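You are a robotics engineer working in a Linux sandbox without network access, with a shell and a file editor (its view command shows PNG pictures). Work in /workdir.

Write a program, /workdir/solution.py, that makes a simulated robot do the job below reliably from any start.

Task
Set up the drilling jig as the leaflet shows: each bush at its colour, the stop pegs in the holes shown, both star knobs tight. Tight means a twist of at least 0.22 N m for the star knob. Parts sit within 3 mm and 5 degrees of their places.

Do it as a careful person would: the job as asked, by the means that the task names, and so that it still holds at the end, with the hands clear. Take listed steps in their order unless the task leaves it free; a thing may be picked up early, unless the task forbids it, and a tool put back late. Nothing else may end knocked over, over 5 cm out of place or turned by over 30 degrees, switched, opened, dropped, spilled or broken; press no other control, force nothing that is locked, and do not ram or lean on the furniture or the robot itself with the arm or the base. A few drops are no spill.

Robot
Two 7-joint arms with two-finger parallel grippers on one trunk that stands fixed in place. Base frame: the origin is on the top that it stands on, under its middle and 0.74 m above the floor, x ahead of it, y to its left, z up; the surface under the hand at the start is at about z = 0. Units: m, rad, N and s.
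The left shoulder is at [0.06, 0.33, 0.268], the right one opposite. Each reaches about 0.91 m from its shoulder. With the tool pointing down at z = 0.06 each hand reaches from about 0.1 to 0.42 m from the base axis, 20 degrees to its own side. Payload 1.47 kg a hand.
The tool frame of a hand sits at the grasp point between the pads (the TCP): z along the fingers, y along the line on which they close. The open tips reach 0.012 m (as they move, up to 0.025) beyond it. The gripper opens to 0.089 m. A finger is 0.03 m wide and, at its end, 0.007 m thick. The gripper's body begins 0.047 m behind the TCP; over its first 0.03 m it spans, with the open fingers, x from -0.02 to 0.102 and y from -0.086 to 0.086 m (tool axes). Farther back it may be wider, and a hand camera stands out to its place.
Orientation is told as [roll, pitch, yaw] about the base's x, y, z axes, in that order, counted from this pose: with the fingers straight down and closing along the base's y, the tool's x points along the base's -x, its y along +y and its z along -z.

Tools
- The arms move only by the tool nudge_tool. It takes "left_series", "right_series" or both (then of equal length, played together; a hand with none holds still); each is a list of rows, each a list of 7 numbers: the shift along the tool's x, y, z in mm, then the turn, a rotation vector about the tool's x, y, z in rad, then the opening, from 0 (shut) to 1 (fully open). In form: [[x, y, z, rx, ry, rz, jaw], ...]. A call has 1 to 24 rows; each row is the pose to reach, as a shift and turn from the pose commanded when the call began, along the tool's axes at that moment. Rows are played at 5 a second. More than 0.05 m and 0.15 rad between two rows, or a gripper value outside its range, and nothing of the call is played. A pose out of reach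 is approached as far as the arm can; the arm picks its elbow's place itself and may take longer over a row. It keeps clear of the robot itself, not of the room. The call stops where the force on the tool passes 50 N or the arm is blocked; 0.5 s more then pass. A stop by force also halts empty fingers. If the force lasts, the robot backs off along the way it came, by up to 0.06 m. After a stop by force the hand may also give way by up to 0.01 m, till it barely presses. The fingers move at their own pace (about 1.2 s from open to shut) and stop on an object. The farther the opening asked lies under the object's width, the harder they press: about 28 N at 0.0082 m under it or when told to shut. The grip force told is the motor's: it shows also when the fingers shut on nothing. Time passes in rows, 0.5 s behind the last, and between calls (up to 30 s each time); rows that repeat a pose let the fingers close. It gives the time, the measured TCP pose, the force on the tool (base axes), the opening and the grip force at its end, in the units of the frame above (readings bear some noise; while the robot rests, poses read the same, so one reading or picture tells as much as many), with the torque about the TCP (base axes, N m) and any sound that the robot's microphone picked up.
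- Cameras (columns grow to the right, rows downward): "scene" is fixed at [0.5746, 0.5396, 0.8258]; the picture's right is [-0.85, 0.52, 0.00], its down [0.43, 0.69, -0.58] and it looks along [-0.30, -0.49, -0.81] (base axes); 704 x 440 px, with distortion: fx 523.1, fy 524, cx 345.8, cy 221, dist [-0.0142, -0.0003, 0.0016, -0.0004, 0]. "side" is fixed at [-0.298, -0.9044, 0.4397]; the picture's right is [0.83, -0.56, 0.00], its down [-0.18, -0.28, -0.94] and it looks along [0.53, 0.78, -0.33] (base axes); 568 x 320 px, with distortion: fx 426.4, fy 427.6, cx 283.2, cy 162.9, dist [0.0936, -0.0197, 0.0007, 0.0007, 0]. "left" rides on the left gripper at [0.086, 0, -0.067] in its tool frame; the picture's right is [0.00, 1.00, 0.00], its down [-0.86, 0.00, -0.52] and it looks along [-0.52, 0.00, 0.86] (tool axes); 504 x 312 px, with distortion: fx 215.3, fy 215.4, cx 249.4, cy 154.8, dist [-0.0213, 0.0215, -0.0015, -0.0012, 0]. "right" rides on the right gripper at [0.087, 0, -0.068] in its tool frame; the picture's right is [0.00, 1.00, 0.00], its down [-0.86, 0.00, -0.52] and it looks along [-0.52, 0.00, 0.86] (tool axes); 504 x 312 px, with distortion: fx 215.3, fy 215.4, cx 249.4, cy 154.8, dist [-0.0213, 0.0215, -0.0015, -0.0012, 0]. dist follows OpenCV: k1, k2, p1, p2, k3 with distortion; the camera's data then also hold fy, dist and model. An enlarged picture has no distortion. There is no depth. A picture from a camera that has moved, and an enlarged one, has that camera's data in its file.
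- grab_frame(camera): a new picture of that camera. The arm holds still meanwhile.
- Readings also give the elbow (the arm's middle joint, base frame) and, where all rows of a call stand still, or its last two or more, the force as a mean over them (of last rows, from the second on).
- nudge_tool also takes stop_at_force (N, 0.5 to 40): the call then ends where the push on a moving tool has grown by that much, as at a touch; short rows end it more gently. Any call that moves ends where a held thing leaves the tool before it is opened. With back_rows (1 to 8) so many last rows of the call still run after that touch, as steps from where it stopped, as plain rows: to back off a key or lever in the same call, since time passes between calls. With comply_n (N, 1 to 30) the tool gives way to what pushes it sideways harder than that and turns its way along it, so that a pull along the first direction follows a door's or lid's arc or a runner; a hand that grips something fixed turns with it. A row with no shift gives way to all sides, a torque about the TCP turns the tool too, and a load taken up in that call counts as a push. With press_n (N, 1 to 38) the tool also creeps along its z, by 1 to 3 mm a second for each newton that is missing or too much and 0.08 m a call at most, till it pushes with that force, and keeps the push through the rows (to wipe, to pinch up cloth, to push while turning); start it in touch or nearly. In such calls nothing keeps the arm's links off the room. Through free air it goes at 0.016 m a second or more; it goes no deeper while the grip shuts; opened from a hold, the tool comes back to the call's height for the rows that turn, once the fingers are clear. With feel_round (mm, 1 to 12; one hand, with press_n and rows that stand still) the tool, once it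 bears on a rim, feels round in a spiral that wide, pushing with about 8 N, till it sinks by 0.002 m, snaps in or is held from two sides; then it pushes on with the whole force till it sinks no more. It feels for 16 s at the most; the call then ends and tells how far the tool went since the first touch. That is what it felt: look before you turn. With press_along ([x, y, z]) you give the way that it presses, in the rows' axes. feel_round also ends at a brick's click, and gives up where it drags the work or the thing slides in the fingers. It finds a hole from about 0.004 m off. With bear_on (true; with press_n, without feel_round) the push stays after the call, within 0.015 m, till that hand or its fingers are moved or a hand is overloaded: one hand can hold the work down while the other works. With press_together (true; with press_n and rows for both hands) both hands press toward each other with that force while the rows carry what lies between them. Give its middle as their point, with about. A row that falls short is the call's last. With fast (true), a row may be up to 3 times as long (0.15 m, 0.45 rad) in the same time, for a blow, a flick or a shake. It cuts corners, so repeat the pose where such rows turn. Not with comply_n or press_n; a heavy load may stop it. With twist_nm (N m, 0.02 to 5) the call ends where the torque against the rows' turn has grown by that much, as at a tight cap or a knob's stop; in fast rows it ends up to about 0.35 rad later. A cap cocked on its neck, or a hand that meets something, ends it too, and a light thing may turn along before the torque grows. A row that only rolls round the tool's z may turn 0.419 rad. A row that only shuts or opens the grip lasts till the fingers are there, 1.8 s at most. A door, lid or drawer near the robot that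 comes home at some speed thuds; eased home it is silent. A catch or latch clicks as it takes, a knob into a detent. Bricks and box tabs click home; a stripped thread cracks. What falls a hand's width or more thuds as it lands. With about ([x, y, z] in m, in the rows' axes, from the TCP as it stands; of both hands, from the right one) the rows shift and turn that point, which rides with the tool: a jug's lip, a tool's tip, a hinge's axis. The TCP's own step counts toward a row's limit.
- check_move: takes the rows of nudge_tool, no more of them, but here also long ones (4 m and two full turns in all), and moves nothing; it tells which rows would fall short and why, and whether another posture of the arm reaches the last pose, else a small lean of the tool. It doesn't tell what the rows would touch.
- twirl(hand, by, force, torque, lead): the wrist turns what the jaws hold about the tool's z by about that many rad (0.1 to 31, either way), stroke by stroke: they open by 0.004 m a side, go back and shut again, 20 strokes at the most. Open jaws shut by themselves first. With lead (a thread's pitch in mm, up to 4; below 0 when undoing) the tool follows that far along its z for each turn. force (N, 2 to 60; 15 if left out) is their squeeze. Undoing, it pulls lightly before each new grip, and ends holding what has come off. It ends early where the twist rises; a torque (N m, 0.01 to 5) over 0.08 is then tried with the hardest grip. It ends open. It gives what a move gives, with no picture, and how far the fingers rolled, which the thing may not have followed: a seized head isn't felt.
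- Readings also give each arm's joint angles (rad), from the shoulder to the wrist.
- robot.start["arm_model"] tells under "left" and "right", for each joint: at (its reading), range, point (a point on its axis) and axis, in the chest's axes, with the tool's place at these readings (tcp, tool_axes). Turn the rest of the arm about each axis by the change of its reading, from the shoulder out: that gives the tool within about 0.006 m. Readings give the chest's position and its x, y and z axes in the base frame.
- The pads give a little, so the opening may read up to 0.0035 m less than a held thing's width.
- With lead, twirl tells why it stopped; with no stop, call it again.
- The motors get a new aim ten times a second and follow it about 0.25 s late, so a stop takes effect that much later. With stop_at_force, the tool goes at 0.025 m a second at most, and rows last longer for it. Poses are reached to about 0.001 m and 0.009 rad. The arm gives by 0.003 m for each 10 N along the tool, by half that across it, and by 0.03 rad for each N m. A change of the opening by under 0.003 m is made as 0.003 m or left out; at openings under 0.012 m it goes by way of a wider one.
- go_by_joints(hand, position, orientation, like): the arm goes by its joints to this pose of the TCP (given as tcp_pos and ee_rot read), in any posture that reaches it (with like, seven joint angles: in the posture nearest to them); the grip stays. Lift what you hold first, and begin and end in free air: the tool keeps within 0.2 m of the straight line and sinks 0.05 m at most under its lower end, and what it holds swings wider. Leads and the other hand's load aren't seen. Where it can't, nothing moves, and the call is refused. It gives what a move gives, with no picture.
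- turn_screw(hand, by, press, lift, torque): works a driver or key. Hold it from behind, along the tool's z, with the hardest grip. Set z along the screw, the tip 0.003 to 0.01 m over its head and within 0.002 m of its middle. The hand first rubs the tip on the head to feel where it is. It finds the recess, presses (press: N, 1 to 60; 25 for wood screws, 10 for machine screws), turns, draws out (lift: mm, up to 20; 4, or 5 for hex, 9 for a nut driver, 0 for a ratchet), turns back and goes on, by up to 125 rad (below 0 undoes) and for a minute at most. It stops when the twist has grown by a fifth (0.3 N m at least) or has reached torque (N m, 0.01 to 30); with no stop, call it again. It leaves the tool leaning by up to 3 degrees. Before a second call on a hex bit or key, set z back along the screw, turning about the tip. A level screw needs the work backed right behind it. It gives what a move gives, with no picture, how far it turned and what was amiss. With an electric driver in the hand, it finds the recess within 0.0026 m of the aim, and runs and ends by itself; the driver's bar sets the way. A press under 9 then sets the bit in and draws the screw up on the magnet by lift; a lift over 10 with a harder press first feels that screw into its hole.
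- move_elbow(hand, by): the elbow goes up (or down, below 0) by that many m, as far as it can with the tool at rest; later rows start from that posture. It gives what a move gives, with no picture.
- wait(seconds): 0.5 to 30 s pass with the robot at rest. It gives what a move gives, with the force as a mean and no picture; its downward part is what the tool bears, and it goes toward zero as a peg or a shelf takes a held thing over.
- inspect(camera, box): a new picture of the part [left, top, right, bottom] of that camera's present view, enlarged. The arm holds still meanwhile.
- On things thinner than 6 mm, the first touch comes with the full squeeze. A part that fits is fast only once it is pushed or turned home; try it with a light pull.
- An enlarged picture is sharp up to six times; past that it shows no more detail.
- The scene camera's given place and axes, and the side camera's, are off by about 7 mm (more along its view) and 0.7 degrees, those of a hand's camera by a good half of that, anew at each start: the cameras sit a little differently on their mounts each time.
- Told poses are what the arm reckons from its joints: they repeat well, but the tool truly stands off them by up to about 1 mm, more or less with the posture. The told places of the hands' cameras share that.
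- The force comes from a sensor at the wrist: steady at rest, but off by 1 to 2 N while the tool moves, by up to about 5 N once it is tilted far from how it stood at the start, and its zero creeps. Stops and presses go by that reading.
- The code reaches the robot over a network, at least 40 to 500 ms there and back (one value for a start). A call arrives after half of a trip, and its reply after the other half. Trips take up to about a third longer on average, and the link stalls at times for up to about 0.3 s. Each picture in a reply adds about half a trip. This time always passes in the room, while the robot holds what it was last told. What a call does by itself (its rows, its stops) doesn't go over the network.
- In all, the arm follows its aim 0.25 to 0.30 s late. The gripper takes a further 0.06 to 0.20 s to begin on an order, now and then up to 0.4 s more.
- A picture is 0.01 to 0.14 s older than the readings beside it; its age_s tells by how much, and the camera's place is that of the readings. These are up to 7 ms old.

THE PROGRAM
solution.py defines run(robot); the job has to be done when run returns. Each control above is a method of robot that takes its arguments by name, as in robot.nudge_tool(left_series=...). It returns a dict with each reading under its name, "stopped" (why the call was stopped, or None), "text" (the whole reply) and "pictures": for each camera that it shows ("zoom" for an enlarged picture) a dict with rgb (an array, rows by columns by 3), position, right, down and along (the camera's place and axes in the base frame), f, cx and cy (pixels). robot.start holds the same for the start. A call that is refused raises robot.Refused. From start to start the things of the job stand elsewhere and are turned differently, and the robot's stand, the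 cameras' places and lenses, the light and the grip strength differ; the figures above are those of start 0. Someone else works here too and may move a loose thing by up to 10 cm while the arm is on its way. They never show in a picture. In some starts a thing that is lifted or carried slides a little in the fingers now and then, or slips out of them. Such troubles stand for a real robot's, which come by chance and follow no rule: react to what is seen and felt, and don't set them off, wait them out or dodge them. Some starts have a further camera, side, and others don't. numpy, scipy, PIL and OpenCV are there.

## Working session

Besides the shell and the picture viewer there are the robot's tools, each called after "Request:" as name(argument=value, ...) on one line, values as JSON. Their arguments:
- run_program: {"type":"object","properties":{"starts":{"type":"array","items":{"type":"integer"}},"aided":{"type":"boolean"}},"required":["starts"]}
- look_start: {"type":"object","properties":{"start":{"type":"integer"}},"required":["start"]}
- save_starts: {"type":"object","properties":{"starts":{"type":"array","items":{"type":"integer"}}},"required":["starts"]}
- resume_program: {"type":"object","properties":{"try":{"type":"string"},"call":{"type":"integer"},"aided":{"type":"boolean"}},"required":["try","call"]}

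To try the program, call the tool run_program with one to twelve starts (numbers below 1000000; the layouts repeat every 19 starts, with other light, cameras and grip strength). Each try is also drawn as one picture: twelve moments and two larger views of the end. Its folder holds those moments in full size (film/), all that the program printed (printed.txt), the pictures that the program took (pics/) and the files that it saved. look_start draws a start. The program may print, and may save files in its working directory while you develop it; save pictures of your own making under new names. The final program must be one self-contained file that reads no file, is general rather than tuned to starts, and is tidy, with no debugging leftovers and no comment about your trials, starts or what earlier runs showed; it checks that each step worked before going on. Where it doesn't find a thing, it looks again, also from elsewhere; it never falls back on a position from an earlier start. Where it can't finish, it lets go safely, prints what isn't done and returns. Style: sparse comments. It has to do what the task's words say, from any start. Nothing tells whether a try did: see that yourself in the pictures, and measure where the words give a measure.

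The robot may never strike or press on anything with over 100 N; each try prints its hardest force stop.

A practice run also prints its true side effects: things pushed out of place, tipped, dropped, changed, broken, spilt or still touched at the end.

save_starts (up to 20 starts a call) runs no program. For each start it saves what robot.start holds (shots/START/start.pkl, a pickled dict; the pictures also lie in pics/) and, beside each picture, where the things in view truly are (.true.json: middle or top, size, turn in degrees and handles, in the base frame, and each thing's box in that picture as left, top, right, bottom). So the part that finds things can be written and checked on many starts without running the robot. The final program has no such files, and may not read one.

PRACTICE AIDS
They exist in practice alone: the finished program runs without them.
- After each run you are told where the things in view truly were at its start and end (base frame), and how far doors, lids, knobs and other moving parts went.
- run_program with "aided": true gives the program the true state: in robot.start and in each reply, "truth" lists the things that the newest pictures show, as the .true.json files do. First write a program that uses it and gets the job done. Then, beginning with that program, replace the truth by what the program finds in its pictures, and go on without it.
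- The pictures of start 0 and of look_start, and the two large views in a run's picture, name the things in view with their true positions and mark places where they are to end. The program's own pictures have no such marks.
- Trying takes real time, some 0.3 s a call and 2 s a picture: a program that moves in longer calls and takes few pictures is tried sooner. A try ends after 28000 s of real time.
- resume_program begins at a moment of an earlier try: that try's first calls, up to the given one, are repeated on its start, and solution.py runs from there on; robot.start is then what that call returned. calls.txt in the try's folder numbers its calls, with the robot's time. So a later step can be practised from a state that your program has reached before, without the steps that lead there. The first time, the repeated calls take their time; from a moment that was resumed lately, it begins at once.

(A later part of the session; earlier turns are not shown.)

Request:
run_program(starts=[9], aided=true)

```text
start 9: the program crashed; ended at 0 s after 1 calls; force stops 0; side effects: none; picture: runs/002_start9/film.png
truly, at the start (base frame, m): pinned fence middle [0.35, -0.205, 0.028], turned -90.0 degrees; red drill bush middle [0.298, -0.185, 0.022], turned -90.0 degrees; yellow drill bush middle [0.35, -0.011, 0.013], turned 166.0 degrees; green drill bush middle [0.493, -0.222, 0.013], turned -99.0 degrees; blue drill bush middle [0.476, -0.15, 0.013], turned -48.0 degrees; guide bar middle [0.29, 0.363, 0.027], turned -80.0 degrees; riser block middle [0.109, 0.074, 0.015], turned 4.0 degrees; wide washer middle [0.155, 0.368, 0.023], turned -73.0 degrees; brass stop peg middle [0.159, -0.29, 0.016], turned -94.0 degrees; riser block middle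 [0.135, 0.247, 0.015], turned -36.0 degrees; wide washer middle [0.169, 0.322, 0.023], turned -73.0 degrees; brass stop peg middle [0.24, -0.198, 0.016], turned 117.0 degrees; star knob middle [0.219, -0.121, 0.013], turned 94.0 degrees; star knob middle [0.158, -0.244, 0.013], turned 180.0 degrees; leaflet middle [0.486, 0.13, 0.133], turned -89.0 degrees; bar rest middle [0.29, 0.363, 0.01], turned -80.0 degrees
truly, at the end (base frame, m): pinned fence middle [0.35, -0.205, 0.028], turned -90.0 degrees; red drill bush middle [0.298, -0.185, 0.022], turned -90.0 degrees; yellow drill bush middle [0.35, -0.011, 0.013], turned 166.0 degrees; green drill bush middle [0.493, -0.222, 0.013], turned -99.0 degrees; blue drill bush middle [0.476, -0.15, 0.013], turned -48.0 degrees; guide bar middle [0.29, 0.363, 0.027], turned -80.0 degrees; riser block middle [0.109, 0.074, 0.015], turned 4.0 degrees; wide washer middle [0.155, 0.368, 0.023], turned -73.0 degrees; brass stop peg middle [0.159, -0.29, 0.016], turned -94.0 degrees; riser block middle [0.135, 0.247, 0.015], turned -36.0 degrees; wide washer middle [0.169, 0.322, 0.023], turned -73.0 degrees; brass stop peg middle [0.24, -0.198, 0.016], turned 117.0 degrees; star knob middle [0.219, -0.121, 0.013], turned 94.0 degrees; star knob middle [0.158, -0.244, 0.013], turned 180.0 degrees; leaflet middle [0.486, 0.13, 0.133], turned -89.0 degrees; bar rest middle [0.29, 0.363, 0.01], turned -80.0 degrees
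0.022, 0.026], 'yaw': 166.0, 'tilt': 0, 'foot_top_z': [0.0, 0.027]}, {'name': 'green drill bush', 'centre': [0.493, -0.222, 0.013], 'size': [0.022, 0.022, 0.026], 'yaw': -99.0, 'tilt': 0, 'foot_top_z': [0.0, 0.027]}, {'name': 'blue drill bush', 'centre': [0.476, -0.15, 0.013], 'size': [0.022, 0.022, 0.026], 'yaw': -48.0, 'tilt': 0, 'foot_top_z': [0.0, 0.027]}, {'name': 'guide bar', 'centre': [0.29, 0.363, 0.027], 'size': [0.24, 0.038, 0.014], 'yaw': -80.0, 'tilt': 0, 'foot_top_z': [0.02, 0.034]}, {'name': 'riser block', 'centre': [0.109, 0.074, 0.015], 'size': [0.036, 0.036, 0.03], 'yaw': 4.0, 'tilt': 0, 'foot_top_z': [0.0, 0.03]}, {'name': 'wide washer', 'centre': [0.155, 0.368, 0.023], 'size': [0.024, 0.024, 0.002], 'yaw': -73.0, 'tilt': 0, 'foot_top_z': [0.022, 0.025]}, {'name': 'brass stop peg', 'centre': [0.159, -0.29, 0.016], 'size': [0.022, 0.022, 0.032], 'yaw': -94.0, 'tilt': 0, 'foot_top_z': [0.0, 0.032]}, {'name': 'riser block', 'centre': [0.135, 0.247, 0.015], 'size': [0.036, 0.036, 0.03], 'yaw': -36.0, 'tilt': 0, 'foot_top_z': [0.0, 0.03]}, {'name': 'wide washer', 'centre': [0.169, 0.322, 0.023], 'size': [0.024, 0.024, 0.002], 'yaw': -73.0, 'tilt': 0, 'foot_top_z': [0.022, 0.025]}, {'name': 'brass stop peg', 'centre': [0.24, -0.198, 0.016], 'size': [0.022, 0.022, 0.032], 'yaw': 117.0, 'tilt': 0, 'foot_top_z': [0.0, 0.032]}, {'name': 'star knob', 'centre': [0.219, -0.121, 0.013], 'size': [0.04, 0.035, 0.025], 'yaw': 94.0, 'tilt': 0, 'foot_top_z': [0.0, 0.025]}, {'name': 'star knob', 'centre': [0.158, -0.244, 0.013], 'size': [0.04, 0.035, 0.025], 'yaw': 180.0, 'tilt': 0, 'foot_top_z': [0.0, 0.025]}, {'name': 'leaflet', 'centre': [0.486, 0.13, 0.133], 'size': [0.42, 0.193, 0.265], 'yaw': -89.0, 'tilt': 0, 'foot_top_z': [0.0, 0.265]}, {'name': 'bar rest', 'centre':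 [0.29, 0.363, 0.01], 'size': [0.176, 0.06, 0.02], 'yaw': -80.0, 'tilt': 0, 'foot_top_z': [0.0, 0.02]}]
taken
dict_keys(['stopped', 'text', 'taken', 'truth', 'pictures'])
Traceback (most recent call last):
  File "solution.py", line 12, in run
    r = robot.inspect(camera='scene', box=th['leaflet']['box']); print(r['text'], {k:(v.shape if k=='rgb' else v) for k,v in r['pictures']['zoom'].items()})
                                          ~~~~~~~~~~~~~^^^^^^^
KeyError: 'box'
```

```bash
cd /workdir; cat > solution.py <<'EOF'
import numpy as np, cv2, pickle, time
def run(robot):
    s = robot.start
    th = {t['name']: t for t in s['truth']}
    L = np.array(th['leaflet']['centre'])
    r = robot.go_by_joints(hand='right', position=[0.3, -0.3, 0.30], orientation=[0, 0, 0])
    r = robot.go_by_joints(hand='left', position=[0.30, L[1], 0.24], orientation=[0, -0.5, 0]); print(r['text'])
    r = robot.grab_frame(camera='left'); print(r['text'])
    for box in ([100,20,400,220],[130,40,260,120],[250,40,380,120],[130,110,260,200],[250,110,380,200]):
        r = robot.inspect(camera='left', box=box); print(r['text'], {k:(v.shape if k=='rgb' else v) for k,v in r['pictures']['zoom'].items()})
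    r = robot.inspect(camera='scene', box=[310,20,540,250]); print(r['text'], {k:(v.shape if k=='rgb' else v) for k,v in r['pictures']['zoom'].items()})
    r = robot.nudge_tool(left_series=[[0,0,-10,0,0,0,1],[0,0,-20,0,0,0,1]]); print(r['text']); print(r.keys(), r['pictures'].keys())
    r = robot.check_move(left_series=[[0,0,-10,0,0,0,1],[0,0,-900,0,0,0,1]]); print(r['text']); print(r.keys())
    r = robot.wait(seconds=0.5); print(r.keys())
EOF
```

```text
(no output)
```

Request:
run_program(starts=[9], aided=true)

```text
start 9: the program ran to its end; ended at 8 s after 12 calls; force stops 0; side effects: none; picture: runs/003_start9/film.png
truly, at the start (base frame, m): pinned fence middle [0.35, -0.205, 0.028], turned -90.0 degrees; red drill bush middle [0.298, -0.185, 0.022], turned -90.0 degrees; yellow drill bush middle [0.35, -0.011, 0.013], turned 166.0 degrees; green drill bush middle [0.493, -0.222, 0.013], turned -99.0 degrees; blue drill bush middle [0.476, -0.15, 0.013], turned -48.0 degrees; guide bar middle [0.29, 0.363, 0.027], turned -80.0 degrees; riser block middle [0.109, 0.074, 0.015], turned 4.0 degrees; wide washer middle [0.155, 0.368, 0.023], turned -73.0 degrees; brass stop peg middle [0.159, -0.29, 0.016], turned -94.0 degrees; riser block middle [0.135, 0.247, 0.015], turned -36.0 degrees; wide washer middle [0.169, 0.322, 0.023], turned -73.0 degrees; brass stop peg middle [0.24, -0.198, 0.016], turned 117.0 degrees; star knob middle [0.219, -0.121, 0.013], turned 94.0 degrees; star knob middle [0.158, -0.244, 0.013], turned 180.0 degrees; leaflet middle [0.486, 0.13, 0.133], turned -89.0 degrees; bar rest middle [0.29, 0.363, 0.01], turned -80.0 degrees
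truly, at the end (base frame, m): pinned fence middle [0.35, -0.205, 0.028], turned -90.0 degrees; red drill bush middle [0.298, -0.185, 0.022], turned -90.0 degrees; yellow drill bush middle [0.35, -0.011, 0.013], turned 166.0 degrees; green drill bush middle [0.493, -0.222, 0.013], turned -99.0 degrees; blue drill bush middle [0.476, -0.15, 0.013], turned -48.0 degrees; guide bar middle [0.29, 0.363, 0.027], turned -80.0 degrees; riser block middle [0.109, 0.074, 0.015], turned 4.0 degrees; wide washer middle [0.155, 0.368, 0.023], turned -73.0 degrees; brass stop peg middle [0.159, -0.29, 0.016], turned -94.0 degrees; riser block middle [0.135, 0.247, 0.015], turned -36.0 degrees; wide washer middle [0.169, 0.322, 0.023], turned -73.0 degrees; brass stop peg middle [0.24, -0.198, 0.016], turned 117.0 degrees; star knob middle [0.219, -0.121, 0.013], turned 94.0 degrees; star knob middle [0.158, -0.244, 0.013], turned 180.0 degrees; leaflet middle [0.486, 0.13, 0.133], turned -89.0 degrees; bush holder middle [0.322, -0.205, 0.011], turned -90.0 degrees
04, 3)}
3.45 times; it has an f, cx and cy of its own {'position': array([0.1909, 0.1307, 0.2574]), 'right': array([-0.0017,  1.    , -0.0031]), 'down': array([0.5016, 0.0035, 0.865 ]), 'along': array([ 0.865 ,  0.    , -0.5016]), 'f': 743.3, 'cx': 23.6, 'cy': 154.9, 'age_s': 0.036, 'rgb': (313, 504, 3)}
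1.91 times; it has an f, cx and cy of its own {'position': array([-0.2021, -0.2955,  0.9553]), 'right': array([ 0.6815, -0.7318,  0.    ]), 'down': array([-0.6116, -0.5696, -0.5492]), 'along': array([ 0.4019,  0.3743, -0.8357]), 'f': 1129.8, 'cx': 199.6, 'cy': 386.1, 'age_s': 0.029, 'rgb': (442, 704, 3)}
time_s: 6.2
left_tcp_pos: [0.2899, 0.13, 0.2576]
left_ee_rot: [-0.003, -0.503, 0.003]
left_contact_force: [0.0, 0.1, 0.2]
left_ft_torque: [-0.01, 0.0, -0.01]
left_finger_gap: 0.0888
left_grip_force: 0.0
left_joint angles: [0.785, -0.906, 0.162, 2.791, -0.321, 0.953, -2.086]
left_elbow: [-0.0858, 0.464, 0.4899]
right_tcp_pos: [0.2999, -0.3001, 0.3]
right_ee_rot: [0.0, 0.005, 0.0]
right_contact_force: [-0.1, -0.3, 0.1]
right_ft_torque: [0.05, -0.01, -0.01]
right_finger_gap: 0.0888
right_grip_force: 0.1
right_joint angles: [0.908, -0.988, -0.48, 2.478, -0.394, 1.597, -2.522]
right_elbow: [-0.056, -0.518, 0.468]
left joints allow a turn about the tool's z of: [1.571, -6.283]
chest position: [-0.0, 0.0, 0.268]
chest axes: [[1.0, 0.0, 0.0], [0.0, 1.0, 0.0], [0.0, 0.0, 1.0]]
dict_keys(['stopped', 'text', 'time_s', 'left_tcp_pos', 'left_ee_rot', 'left_contact_force', 'left_ft_torque', 'left_finger_gap', 'left_grip_force', 'left_joint angles', 'left_elbow', 'right_tcp_pos', 'right_ee_rot', 'right_contact_force', 'right_ft_torque', 'right_finger_gap', 'right_grip_force', 'right_joint angles', 'right_elbow', "left joints allow a turn about the tool's z of", 'chest position', 'chest axes', 'truth', 'pictures']) dict_keys([])
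left hand would fall short: row 2 (row 2: the arm is stretched; short by 0.414 m and 0.0 rad; no clear posture reaches the last pose from here)
dict_keys(['stopped', 'text', 'left hand would fall short', 'truth', 'pictures'])
dict_keys(['stopped', 'text', 'time_s', 'left_tcp_pos', 'left_ee_rot', 'left_contact_force', 'left_mean force', 'left_ft_torque', 'left_finger_gap', 'left_grip_force', 'left_joint angles', 'left_elbow', 'right_tcp_pos', 'right_ee_rot', 'right_contact_force', 'right_mean force', 'right_ft_torque', 'right_finger_gap', 'right_grip_force', 'right_joint angles', 'right_elbow', 'chest position', 'chest axes', 'truth', 'pictures'])
```

```bash
cd /workdir; ls runs/003_start9 runs/003_start9/pics runs/003_start9/film; cat runs/003_start9/calls.txt | cut -c1-200; grep times runs/003_start9/printed.txt | cut -c1-60
```

```text
runs/003_start9:
calls.txt
film
film.png
pics
printed.txt
solution.py

runs/003_start9/film:
00_0s.png
01_0s.png
02_0s.png
03_5s.png
04_5s.png
05_5s.png
06_5s.png
07_5s.png
08_5s.png
09_8s.png
10_8s.png
11_8s.png

runs/003_start9/pics:
000_left.json
000_left.png
000_right.json
000_right.png
000_scene.json
000_scene.png
000_side.json
000_side.png
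003_left.json
003_left.png
004_zoom.json
004_zoom.png
005_zoom.json
005_zoom.png
006_zoom.json
006_zoom.png
007_zoom.json
007_zoom.png
008_zoom.json
008_zoom.png
009_zoom.json
009_zoom.png
1 1.5 s go_by_joints
2 3.1 s go_by_joints
3 3.3 s grab_frame
4 3.6 s inspect
5 3.9 s inspect
6 4.2 s inspect
7 4.5 s inspect
8 4.7 s inspect
9 5.0 s inspect
10 6.2 s nudge_tool
11 6.4 s check_move
12 7.6 s wait
1.56 times; it has an f, cx and cy of its own {'position': a
3.87 times; it has an f, cx and cy of its own {'position': a
3.85 times; it has an f, cx and cy of its own {'position': a
3.46 times; it has an f, cx and cy of its own {'position': a
3.45 times; it has an f, cx and cy of its own {'position': a
1.91 times; it has an f, cx and cy of its own {'position': a
```

View /workdir/runs/003_start9/film.png

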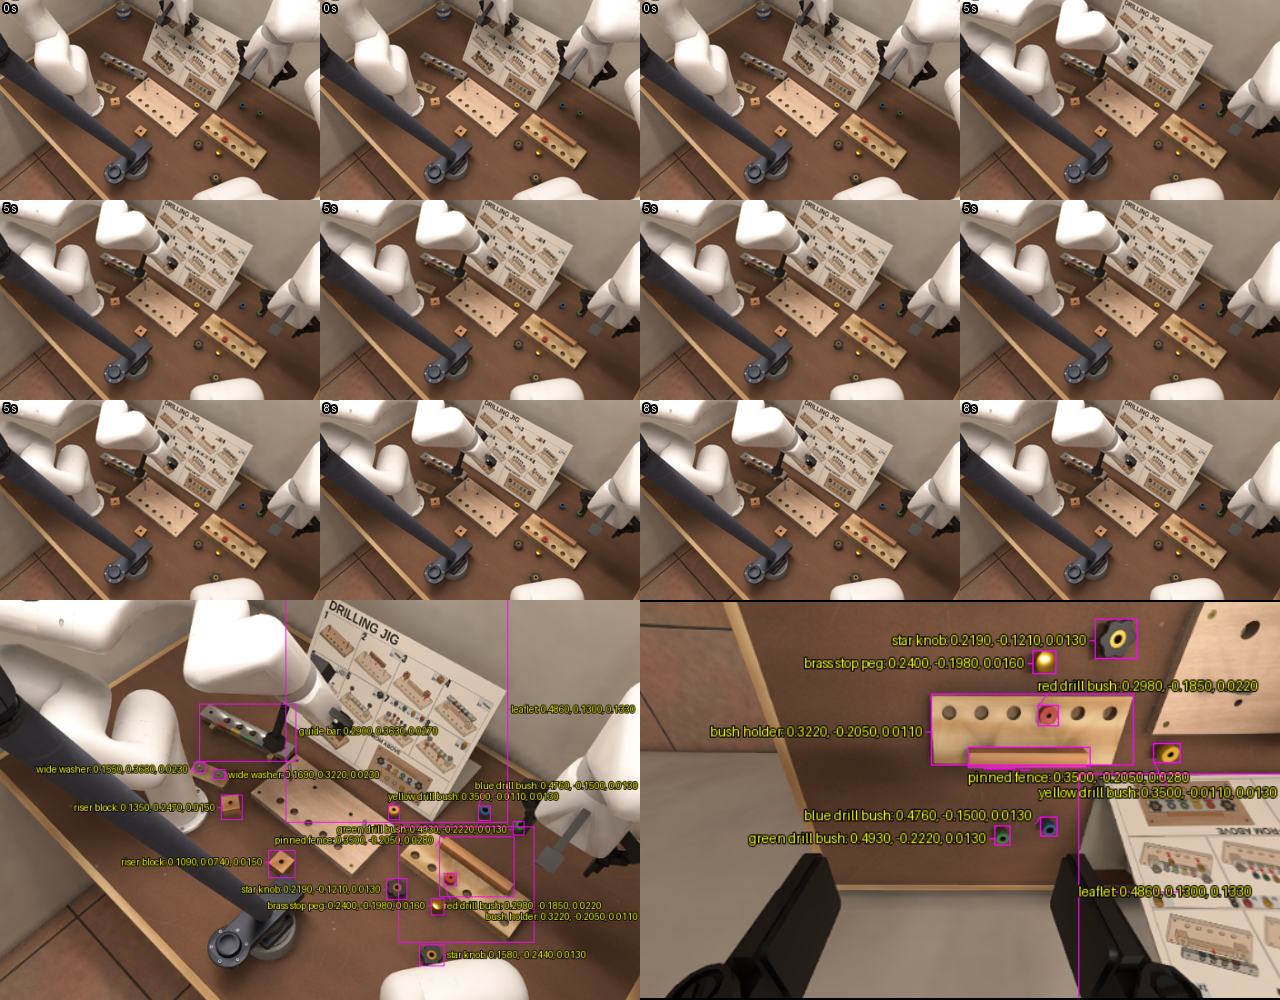

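```bash
cd /workdir; python3 -c "
import cv2, numpy as np
P='runs/003_start9/pics/'
a=[cv2.resize(cv2.imread(P+n+'.png'),(504,312))[::-1,::-1] for n in ['003_left','004_zoom','008_zoom','007_zoom','006_zoom','005_zoom']]
m=np.vstack([np.hstack(a[i:i+2]) for i in (0,2,4)])
cv2.imwrite('tmp/a.png',cv2.resize(m,None,fx=1.4,fy=1.4,interpolation=cv2.INTER_CUBIC))
"
```

```text
(no output)
```

View /workdir/tmp/a.png

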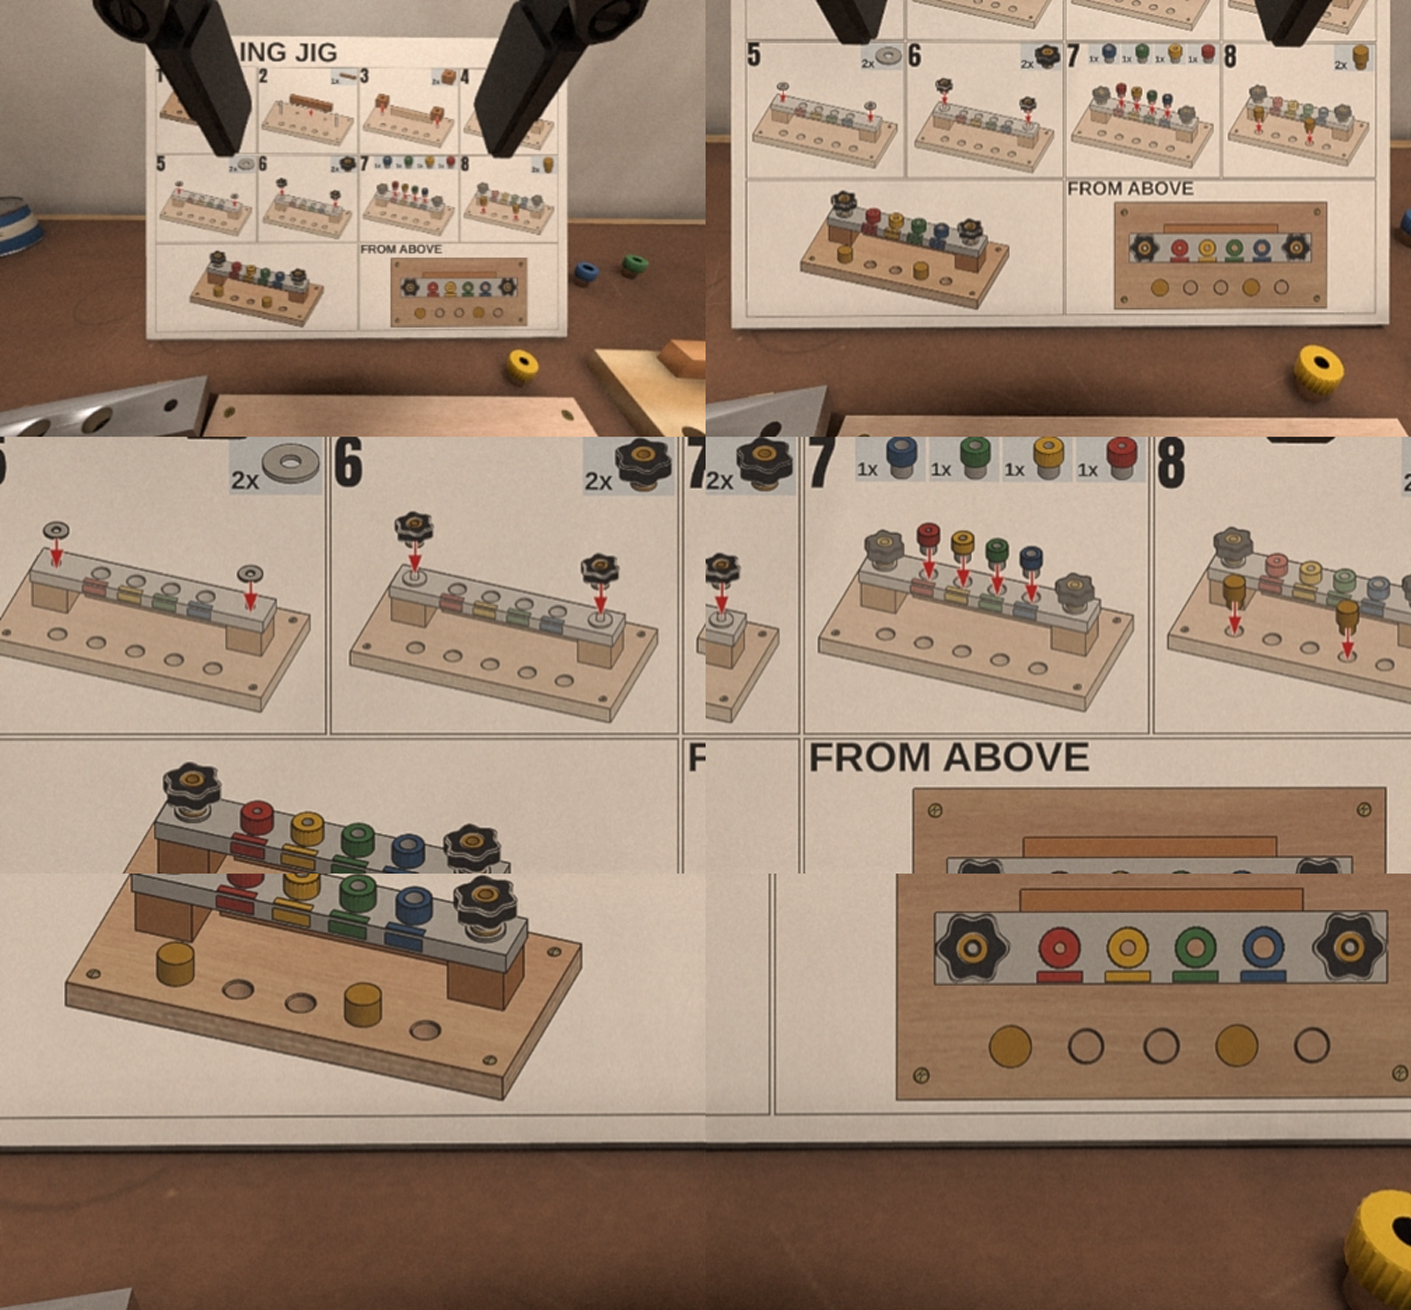

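```bash
cd /workdir; mkdir -p src exp
cat > mk <<'EOF'
#!/bin/bash
cd /workdir
python3 - "$@" <<'PY'
import sys,glob
parts=[open(f).read().strip('\n') for f in sorted(glob.glob('src/*.py'))]
open('lib.py','w').write('\n\n\n'.join(parts)+'\n')
parts+=[open(f).read().strip('\n') for f in sys.argv[1:]]
open('solution.py','w').write('\n\n\n'.join(parts)+'\n')
PY
python3 -m py_compile solution.py && wc -l solution.py
EOF
chmod +x mk
cat > src/00_head.py <<'EOF'
"""Sets up the drilling jig as its leaflet shows. Lengths are in metres, poses are 4x4 matrices."""
import itertools

import cv2
import numpy as np
from scipy import ndimage
from scipy.optimize import least_squares
from scipy.spatial.transform import Rotation

MM = 1e-3
X, Y, Z = np.eye(3)
DOWN = np.diag([-1.0, 1.0, -1.0])
EOF
cat > src/10_geom.py <<'EOF'
# ---------------------------------------------------------------- geometry

def unit(v):
    v = np.asarray(v, float)
    return v / (np.linalg.norm(v, axis=-1, keepdims=True) + 1e-12)


def wrap(angle, period=2 * np.pi):
    return (angle + period / 2) % period - period / 2


def turn(vector):
    return cv2.Rodrigues(np.asarray(vector, float))[0]


def turn_of(R):
    return Rotation.from_matrix(R).as_rotvec()


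def pose(p=(0, 0, 0), R=None):
    T = np.eye(4)
    T[:3, 3] = p
    if R is not None:
        T[:3, :3] = R
    return T


def flat_pose(x, y, z, yaw=0.0):
    return pose((x, y, z), turn(Z * yaw))


def inv(T):
    return pose(-T[:3, :3].T @ T[:3, 3], T[:3, :3].T)


def apply(T, points):
    return np.asarray(points, float) @ T[:3, :3].T + T[:3, 3]


def shifted(T, by):
    return pose(T[:3, 3] + by, T[:3, :3])


def yaw_of(T):
    return np.arctan2(T[1, 0], T[0, 0])


def tilt_of(T):
    return np.arccos(np.clip(T[2, 2], -1, 1))


def between(A, B):
    """Distance and angle between two poses."""
    return np.linalg.norm(B[:3, 3] - A[:3, 3]), np.linalg.norm(turn_of(A[:3, :3].T @ B[:3, :3]))


def blend(A, B, s):
    return pose(A[:3, 3] + s * (B[:3, 3] - A[:3, 3]), A[:3, :3] @ turn(s * turn_of(A[:3, :3].T @ B[:3, :3])))


def tool_down(yaw, pitch=0.0):
    return turn(Z * yaw) @ turn(Y * pitch) @ DOWN


class View:
    """A picture with its camera. The camera's pose is the told one times the mount's correction."""

    def __init__(self, data, mount=None):
        self.rgb = np.asarray(data['rgb'])
        self.height, self.width = self.rgb.shape[:2]
        u, _, vt = np.linalg.svd(np.column_stack([data['right'], data['down'], data['along']]))
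        self.told = pose(data['position'], u @ vt)
        self.mount = np.eye(4) if mount is None else mount
        self.f = np.array([data['f'], data.get('fy', data['f'])])
        self.centre = np.array([data['cx'], data['cy']], float)
        self.dist = np.asarray(data.get('dist', np.zeros(5)), float)

    @property
    def T(self):
        return self.told @ self.mount

    def _distort(self, n):
        k1, k2, p1, p2, k3 = self.dist
        x, y = n[..., 0], n[..., 1]
        r2 = np.minimum(x * x + y * y, 2.5)
        g = 1 + r2 * (k1 + r2 * (k2 + r2 * k3))
        return np.stack([x * g + 2 * p1 * x * y + p2 * (r2 + 2 * x * x),
                         y * g + p1 * (r2 + 2 * y * y) + 2 * p2 * x * y], -1)

    def project(self, points):
        c = apply(inv(self.T), points)
        n = c[..., :2] / np.maximum(c[..., 2:], 1e-4)
        return (self._distort(n) if self.dist.any() else n) * self.f + self.centre

    def rays(self, pixels):
        seen = (np.asarray(pixels, float) - self.centre) / self.f
        n = seen
        for _ in range(6 if self.dist.any() else 0):
            n = n + seen - self._distort(n)
        return unit(np.concatenate([n, np.ones(n.shape[:-1] + (1,))], -1) @ self.T[:3, :3].T)

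    def on_level(self, pixels, z):
        d, eye = self.rays(pixels), self.T[:3, 3]
        return eye + d * ((z - eye[2]) / np.minimum(d[..., 2:], -1e-3))

    def inside(self, pixels, margin=0):
        return ((pixels >= margin) & (pixels <= np.array([self.width, self.height]) - 1 - margin)).all(-1)
EOF
cat > exp/base.py <<'EOF'
import pickle, time
LOG = open('log.txt', 'a')
def log(*a):
    print(*a, file=LOG, flush=True)
np.set_printoptions(precision=4, suppress=True, linewidth=200)
CAM = pose((0.086, 0, -0.067), np.array([[0, 1, 0], [-0.8561, 0, -0.5168], [-0.5168, 0, 0.8561]]).T)

class Mini:
    def __init__(self, robot):
        self.robot = robot; self.r = dict(robot.start); self.jaw = {'left': 1., 'right': 1.}; self.shots = []
    def take(self, r):
        self.r.update({k: v for k, v in r.items()}); return r
    def T(self, h):
        return pose(self.r[h + '_tcp_pos'], Rotation.from_euler('xyz', self.r[h + '_ee_rot']).as_matrix() @ DOWN)
    def q(self, h): return np.array(self.r[h + '_joint angles'])
    def rows(self, h, Ts, jaw, step=0.045):
        T0 = self.T(h); A = T0; rows = []
        for B in Ts:
            d, a = between(A, B); n = max(1, int(np.ceil(max(d / step, a / 0.14))))
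            for i in range(1, n + 1):
                D = inv(T0) @ blend(A, B, i / n)
                rows.append([*(D[:3, 3] * 1e3), *turn_of(D[:3, :3]), jaw])
            A = B
        return [[float(v) for v in r] for r in rows]
    def move(self, h, T, jaw=None, step=0.045, **kw):
        if jaw is not None: self.jaw[h] = jaw
        for _ in range(6):
            rows = self.rows(h, [T], self.jaw[h], step)
            r = self.take(self.robot.nudge_tool(**{h + '_series': rows[:20]}, **kw))
            if r['stopped'] or len(rows) <= 20: break
        D = inv(T) @ self.T(h)
        log('move', h, 'err', D[:3, 3] * 1e3, turn_of(D[:3, :3]), 'q', self.q(h), r['stopped'], 'F', r[h + '_contact_force'], 'gap', r[h + '_finger_gap'])
        return r
    def grip(self, h, gap):
        self.jaw[h] = float(np.clip(gap / 0.0888, 0, 1))
        r = self.take(self.robot.nudge_tool(**{h + '_series': [[0, 0, 0, 0, 0, 0, self.jaw[h]]] * 2}))
        log('grip', h, gap, r[h + '_finger_gap'], r[h + '_grip_force'], r[h + '_contact_force'], r['stopped'])
        return r
    def jgo(self, h, T, like=None):
        kw = {} if like is None else {'like': [float(v) for v in like]}
        try:
            r = self.take(self.robot.go_by_joints(hand=h, position=T[:3, 3].tolist(), orientation=Rotation.from_matrix(T[:3, :3] @ DOWN).as_euler('xyz').tolist(), **kw))
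        except self.robot.Refused as e:
            log('refused', h, T[:3, 3], e); return None
        D = inv(T) @ self.T(h)
        log('jgo', h, 'err', D[:3, 3] * 1e3, turn_of(D[:3, :3]), 'q', self.q(h), r['stopped'])
        return r
    def grab(self, h, tag=''):
        d = self.robot.grab_frame(camera=h)['pictures'][h]
        self.keep(h, tag, d); return View(d)
    def keep(self, h, tag, d):
        self.shots.append(dict(tag=tag, hand=h, data=d, T={s: self.T(s) for s in self.jaw}, gap={s: self.r[s + '_finger_gap'] for s in self.jaw}, truth=self.r.get('truth')))
    def zoom(self, h, p, k, tag=''):
        c = apply(inv(self.T(h) @ CAM), p); u = c[:2] / c[2] * 215.3 + [249.4, 154.8]
        w, hh = 252 / k, 156 / k
        u = np.clip(u, [w, hh], [504 - w, 312 - hh])
        d = self.robot.inspect(camera=h, box=[int(round(v)) for v in (u[0] - w, u[1] - hh, u[0] + w, u[1] + hh)])['pictures']['zoom']
        self.keep(h, tag, d); return View(d)
    def save(self):
        pickle.dump(self.shots, open('shots.pkl', 'wb'))

def aim(p, dist, yaw, pitch, off=0.0):
    """tool pose whose camera sees p at dist, off rad above the optical axis (away from fingers)"""
    R = tool_down(yaw, pitch); C = R @ CAM[:3, :3]
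    eye = np.array(p) - dist * (C @ [0, -np.sin(off), np.cos(off)])
    return pose(eye - R @ CAM[:3, 3], R)
EOF
cat > exp/e1.py <<'EOF'
def run(robot):
    m = Mini(robot)
    th = robot.start['truth']
    def find(n, i=0): return np.array([t for t in th if t['name'] == n][i]['centre'])
    m.jgo('left', pose((0.25, 0.5, 0.32), tool_down(-np.pi / 2)))
    P = np.array([0.335, 0.13, 0.018])
    m.move('right', aim(P, 0.33, 0, 0.54)); m.grab('right', 'plate_top'); m.zoom('right', P, 2, 'plate_top')
    for yaw in (0, -0.8, -1.57, -2.3, -3.1):
        m.move('right', aim(P, 0.24, yaw, 0.2, 0.1)); m.zoom('right', P, 1.3, 'plate')
    m.move('right', aim(P, 0.2, -1.57, 0.54, 0.0))
    for dy in (-0.1, 0, 0.1): m.zoom('right', P + [0, dy, 0], 2.5, 'platez')
    m.move('right', aim(P, 0.24, 0, 0.0, 0.1))
    m.move('right', aim(P, 0.18, 0, -0.3, 0.0)); m.zoom('right', P + [0, 0.1, 0.03], 3, 'stud'); m.zoom('right', P + [0, -0.1, 0.03], 3, 'stud')
    m.move('right', pose((0.35, -0.1, 0.25), tool_down(0)))
    for n, i in (('pinned fence', 0), ('blue drill bush', 0), ('red drill bush', 0), ('green drill bush', 0), ('brass stop peg', 1)):
        p = find(n, i); k = 2 if 'fence' in n else 6
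        m.move('right', aim(p, 0.22, 0, 0.54)); m.zoom('right', p, k, n)
        m.move('right', aim(p, 0.22, 0, -0.2)); m.zoom('right', p, k, n)
    m.move('right', pose((0.35, -0.1, 0.25), tool_down(-1.57)))
    p = find('star knob', 0)
    m.move('right', aim(p, 0.22, -3.1, 0.54)); m.zoom('right', p, 6, 'knob')
    m.move('right', aim(p, 0.22, -3.1, -0.3)); m.zoom('right', p, 6, 'knob')
    m.move('right', pose((0.3, -0.4, 0.3), tool_down(-2.5)))
    p = find('guide bar')
    m.move('left', aim(p, 0.24, -1.2, 0.54)); m.zoom('left', p, 1.2, 'bar')
    m.move('left', aim(p, 0.22, -0.7, 0.0)); m.zoom('left', p, 1.5, 'bar')
    p = find('riser block', 0)
    m.move('left', aim(p, 0.22, -1.6, 0.54)); m.zoom('left', p, 6, 'riser')
    m.move('left', aim(p, 0.22, -1.6, 0.0)); m.zoom('left', p, 6, 'riser')
    p = np.array([0.207, 0.512, 0.02])
    m.move('left', aim(p, 0.24, -1.6, 0.54)); m.zoom('left', p, 4, 'washer')
    m.move('left', aim(p, 0.22, -2.2, -0.2)); m.zoom('left', p, 4, 'washer'); m.grab('left', 'x')
    m.save()
EOF
./mk exp/base.py exp/e1.py
```

```text
224 solution.py
```

Request:
run_program(starts=[17], aided=true)

```text
start 17: the program ran to its end; ended at 78 s after 62 calls; force stops 0; side effects: none; picture: runs/004_start17/film.png
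truly, at the start (base frame, m): pinned fence middle [0.484, -0.054, 0.009], turned 96.0 degrees; red drill bush middle [0.352, -0.15, 0.013], turned -176.0 degrees; yellow drill bush middle [0.241, 0.019, 0.013], turned 31.0 degrees; green drill bush middle [0.398, -0.175, 0.022], turned -90.0 degrees; blue drill bush middle [0.317, -0.01, 0.013], turned -159.0 degrees; guide bar middle [0.417, 0.406, 0.027], turned -64.0 degrees; riser block middle [0.462, 0.172, 0.015], turned 176.0 degrees; brass stop peg middle [0.246, -0.244, 0.016], turned -39.0 degrees; riser block middle [0.146, 0.16, 0.015], turned 131.0 degrees; brass stop peg middle [0.335, -0.249, 0.016], turned 129.0 degrees; star knob middle [0.145, 0.067, 0.013], turned 106.0 degrees; star knob middle [0.174, -0.161, 0.013], turned -15.0 degrees; bar rest middle [0.417, 0.406, 0.01], turned -64.0 degrees; leaflet middle [0.609, 0.102, 0.133], turned -91.0 degrees; bush holder middle [0.422, -0.155, 0.011], turned -90.0 degrees; washer holder middle [0.207, 0.512, 0.013], turned -59.0 degrees
truly, at the end (base frame, m): pinned fence middle [0.484, -0.054, 0.009], turned 96.0 degrees; red drill bush middle [0.352, -0.15, 0.013], turned -176.0 degrees; yellow drill bush middle [0.241, 0.019, 0.013], turned 31.0 degrees; green drill bush middle [0.398, -0.175, 0.022], turned -90.0 degrees; blue drill bush middle [0.317, -0.01, 0.013], turned -159.0 degrees; guide bar middle [0.417, 0.406, 0.027], turned -64.0 degrees; riser block middle [0.462, 0.172, 0.015], turned 176.0 degrees; wide washer middle [0.194, 0.532, 0.023], turned -59.0 degrees; brass stop peg middle [0.246, -0.244, 0.016], turned -39.0 degrees; riser block middle [0.146, 0.16, 0.015], turned 131.0 degrees; wide washer middle [0.219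, 0.491, 0.023], turned -59.0 degrees; brass stop peg middle [0.335, -0.249, 0.016], turned 129.0 degrees; star knob middle [0.145, 0.067, 0.013], turned 106.0 degrees; star knob middle [0.174, -0.161, 0.013], turned -15.0 degrees; washer holder middle [0.207, 0.512, 0.013], turned -59.0 degrees; bar rest middle [0.417, 0.406, 0.01], turned -64.0 degrees
```

```bash
cd /workdir; ls runs/004_start17; cut -c1-150 runs/004_start17/log.txt | head -30; cat > sheet.py <<'EOF'
import sys,pickle,cv2,numpy as np
def sheet(ims,out,cols=3,size=(468,290),labels=None):
    o=[]
    for i,im in enumerate(ims):
        im=cv2.resize(np.ascontiguousarray(im),size,interpolation=cv2.INTER_AREA if im.shape[1]>size[0] else cv2.INTER_CUBIC)
        if labels: cv2.putText(im,str(labels[i]),(4,16),0,0.5,(255,255,0),1,cv2.LINE_AA)
        o.append(im)
    while len(o)%cols: o.append(o[0]*0)
    cv2.imwrite(out,np.vstack([np.hstack(o[i:i+cols]) for i in range(0,len(o),cols)])[...,::-1])
if __name__=='__main__':
    S=pickle.load(open(sys.argv[1]+'/shots.pkl','rb'))
    idx=eval(sys.argv[2]); cols=int(sys.argv[3]) if len(sys.argv)>3 else 3
    w=int(sys.argv[4]) if len(sys.argv)>4 else 468
    sheet([S[i]['data']['rgb'] for i in idx],'tmp/a.png',cols,(w,int(w*312/504)),[f"{i} {S[i]['tag']}" for i in idx]); print(len(S))
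EOF
python3 sheet.py runs/004_start17 "range(0,12)"
```

```text
calls.txt
film
film.png
log.txt
pics
printed.txt
shots.pkl
solution.py
jgo left err [ 0.1  0.2 -0.1] [ 0.002   0.002  -0.0018] q [-2.107  1.529  2.522  2.292 -0.796  2.196  2.04 ] None
move right err [ 1.0802  0.2    -0.8513] [-0.001  -0.003  -0.0017] q [ 0.777  0.627  0.038  1.134  0.365  1.756 -2.332] None F [0.2, 0.2, -0.8] gap 0.
move right err [-1.0578 -0.5     0.6949] [ 0.003  0.003 -0.   ] q [ 0.97   0.391 -0.03   1.691  0.185  1.189 -2.279] None F [0.2, 0.0, -0.1] gap 0.088
move right err [ 0.0804 -0.5171  0.5175] [-0.0006  0.001   0.0029] q [ 1.023  0.243 -0.091  1.932  0.272  0.951 -1.562] None F [0.4, 0.2, -0.1] gap 0.
move right err [0.1195 0.0896 0.4234] [ 0.0022  0.004  -0.001 ] q [ 1.114  0.141 -0.134  2.103  0.199  0.74  -0.726] None F [0.2, 0.2, 0.0] gap 0.0888
move right err [0.453  0.7717 0.1849] [-0.0024 -0.003   0.002 ] q [ 1.218  0.122 -0.173  2.135 -0.033  0.695  0.232] None F [0.1, 0.0, 0.2] gap 0.0888
move right err [-0.3877 -0.7695 -0.4957] [0.0028 0.002  0.001 ] q [ 1.401  0.199 -0.302  2.018 -0.157  0.838  1.166] None F [-0.1, -0.2, 0.4] gap 0.08
move right err [ 0.0718 -0.4312 -1.1044] [-0.0055 -0.002  -0.0026] q [ 0.942  0.108  0.031  2.389  1.009  0.337 -1.513] None F [0.4, 0.3, 0.1] gap 0.0
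move right err [-0.2002 -0.2     0.6201] [ 0.002  0.009 -0.005] q [ 1.056  0.253  0.002  1.901  0.007  0.993 -2.094] None F [-0.1, -0.1, -0.1] gap 0.0
move right err [-0.2584  0.3     0.0089] [-0.002 -0.005 -0.   ] q [ 1.222  0.278 -0.061  2.131 -0.44   0.654 -1.635] None F [-0.2, -0.3, 0.8] gap 0.08
move right err [ 1.2 -0.4 -0.5] [-0.002 -0.003 -0.002] q [ 1.028 -0.377 -0.314  2.332 -0.126  1.169 -2.361] None F [0.0, -0.6, 0.5] gap 0.0888
move right err [-1.0441 -0.5     1.0246] [ 0.003  0.007 -0.   ] q [ 0.674  0.806 -0.387  1.204  0.443  1.712 -2.876] None F [0.2, 0.7, -0.4] gap 0.088
move right err [0.4655 0.1    0.5392] [ 0.0054 -0.004   0.0069] q [ 1.243  0.052 -0.567  2.372 -0.19   0.576 -2.304] None F [-0.1, -0.2, 0.1] gap 0.08
move right err [ 0.1213  0.3    -0.7252] [ 0.0006 -0.001  -0.0043] q [ 1.087  0.372 -0.482  1.89   0.466  1.417 -2.742] None F [0.0, 0.0, -1.2] gap 0.
move right err [-0.4192 -0.2    -0.3018] [-0.0064 -0.001   0.0029] q [ 1.312 -0.206 -0.251  2.601 -0.365  0.668 -1.796] None F [-0.1, -0.4, 0.7] gap 0
move right err [ 0.1386  0.3    -0.3651] [-0.001   0.003   0.0017] q [ 1.093  0.297 -0.764  2.044  0.36   1.433 -2.995] None F [0.4, 0.4, -0.6] gap 0.
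move right err [ 0.1119 -0.7     0.3047] [ 0.005 -0.004  0.   ] q [ 1.031 -0.579 -0.363  2.889 -0.522  0.712 -2.049] None F [-0.5, -0.4, 0.3] gap 0.08
move right err [-0.2213  0.9     0.2353] [-0.0004  0.006  -0.0043] q [ 0.86   0.382 -0.63   1.88   0.328  1.508 -3.056] None F [0.2, 0.4, -0.6] gap 0.
move right err [ 0.2881 -0.2     0.167 ] [ 0.0024 -0.004   0.002 ] q [ 0.88  -0.504 -0.368  2.819 -0.461  0.672 -2.255] None F [-0.3, -0.4, 0.4] gap 0
move right err [-0.6847  0.4    -0.742 ] [ 0.001   0.006  -0.0017] q [ 0.819  0.11  -0.646  2.21   0.148  1.388 -3.054] None F [0.3, 0.4, -0.6] gap 0.
move right err [0.5821 0.2    0.1074] [ 0.0028 -0.008   0.0039] q [ 0.613 -1.002 -0.274  3.105 -0.424  0.873 -2.447] None F [-0.3, -0.4, 0.6] gap 0.08
move right err [-0.0005  0.6     0.3   ] [ 0.002 -0.    -0.004] q [ 0.529 -0.351  0.124  2.327  0.047  1.164 -0.948] None F [0.2, 0.0, -0.2] gap 0.088
move right err [-0.3932 -0.3477 -1.2668] [-0.0006  0.001   0.0043] q [ 0.986 -0.054  0.714  2.436 -0.656  0.913  2.115] None F [-0.2, -1.1, 1.2] gap 0
move right err [-0.1384 -0.0114 -0.2317] [ 0.0008 -0.006  -0.0038] q [0.764 0.12  0.339 2.225 0.276 0.972 0.885] None F [0.0, 0.7, -0.1] gap 0.0888
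move right err [-1.1013 -0.6979 -0.4   ] [-0.002 -0.     0.001] q [ 0.436 -0.942 -0.456  2.473 -0.365  1.559 -0.48 ] None F [0.0, -0.1, 0.1] gap 0.088
move left err [ 0.2906 -0.1465 -0.2742] [-0.0015  0.003  -0.0026] q [-1.321  0.789  1.733  2.224 -1.026  1.737  2.798] None F [-0.4, -0.4, 0.6] gap 0.
move left err [-1.0409 -0.486   0.242 ] [0.002 0.    0.   ] q [-1.958  1.18   1.916  2.489 -1.065  1.457  3.012] None F [-0.3, 0.2, 0.0] gap 0.0888
move left err [ 0.781  -1.1924  0.02  ] [ 0.0005  0.003  -0.0009] q [-0.431  0.817  1.381  1.922 -1.042  1.716  2.841] None F [-0.7, 0.2, -0.6] gap 0.
move left err [0.2271 0.3848 0.142 ] [-0.003 -0.004  0.004] q [-1.166  1.035  1.719  2.265 -1.065  1.335  2.618] None F [-0.5, 0.0, -0.4] gap 0.0888
move left err [ 0.1108 -0.4693 -0.4986] [-0.0015 -0.002  -0.0009] q [-2.936  1.494  2.761  3.161 -0.909  1.583  1.778] None F [-0.1, 0.2, -0.3] gap 0.
31
```

View /workdir/tmp/a.png

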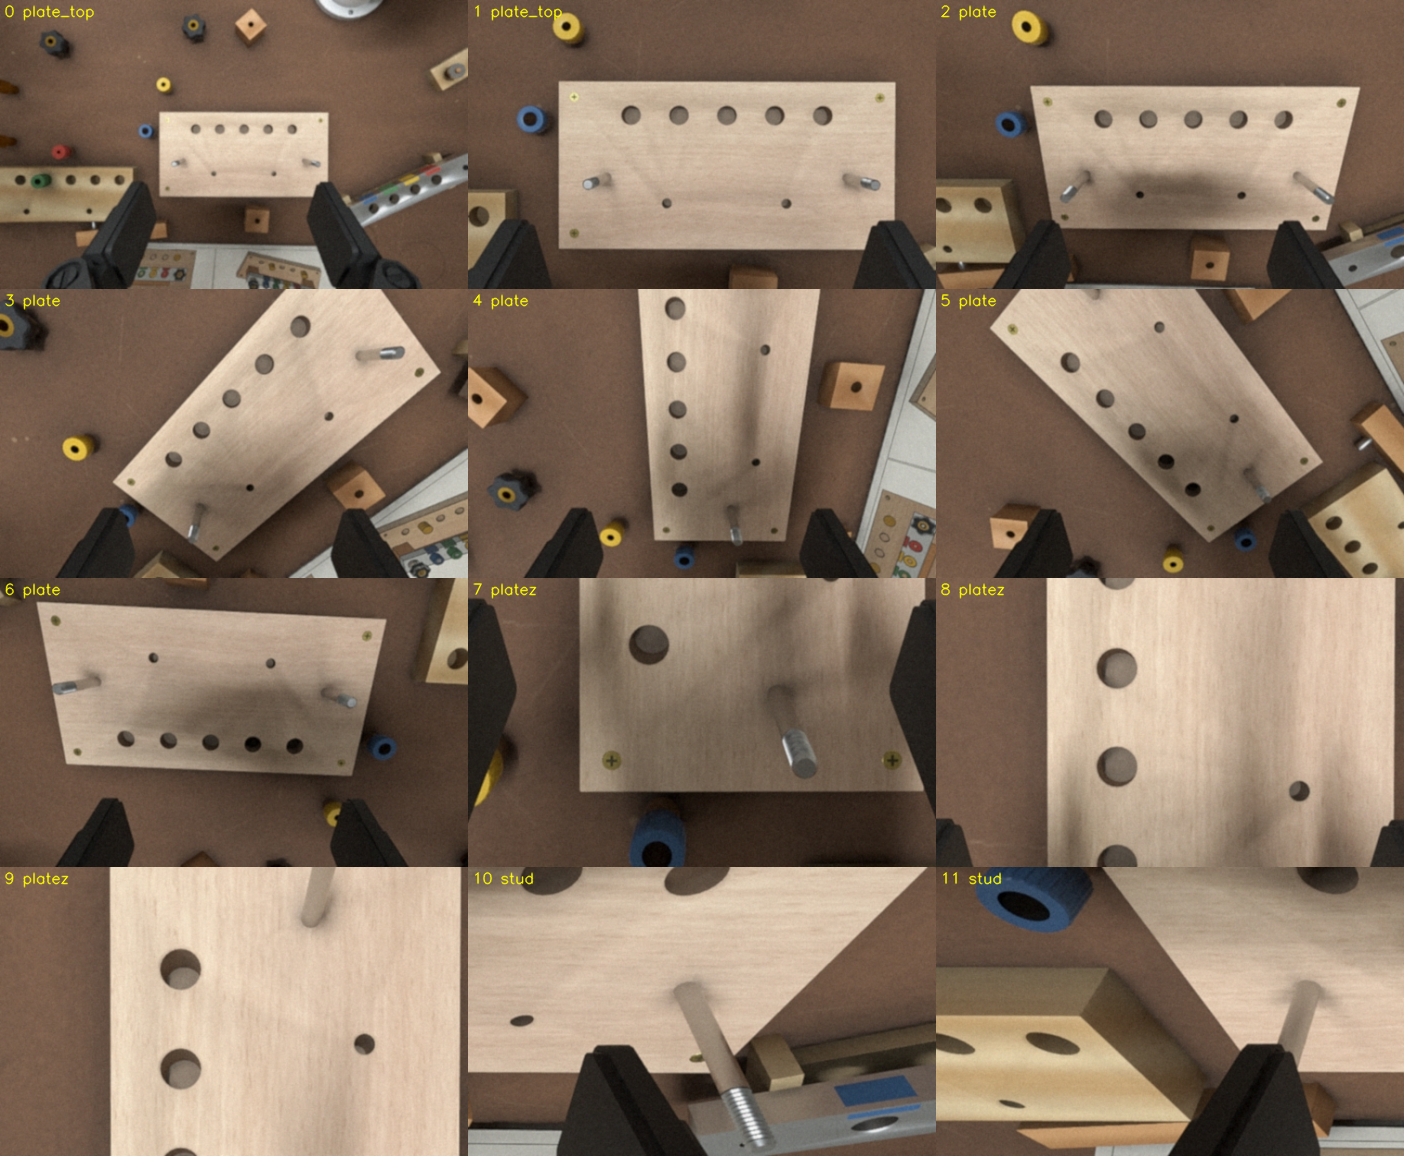

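```bash
cd /workdir; python3 sheet.py runs/004_start17 "[12,13,14,15,17,19,20,21,22,23,24,25,26,27,28,29]" 4 400
```

```text
31
```

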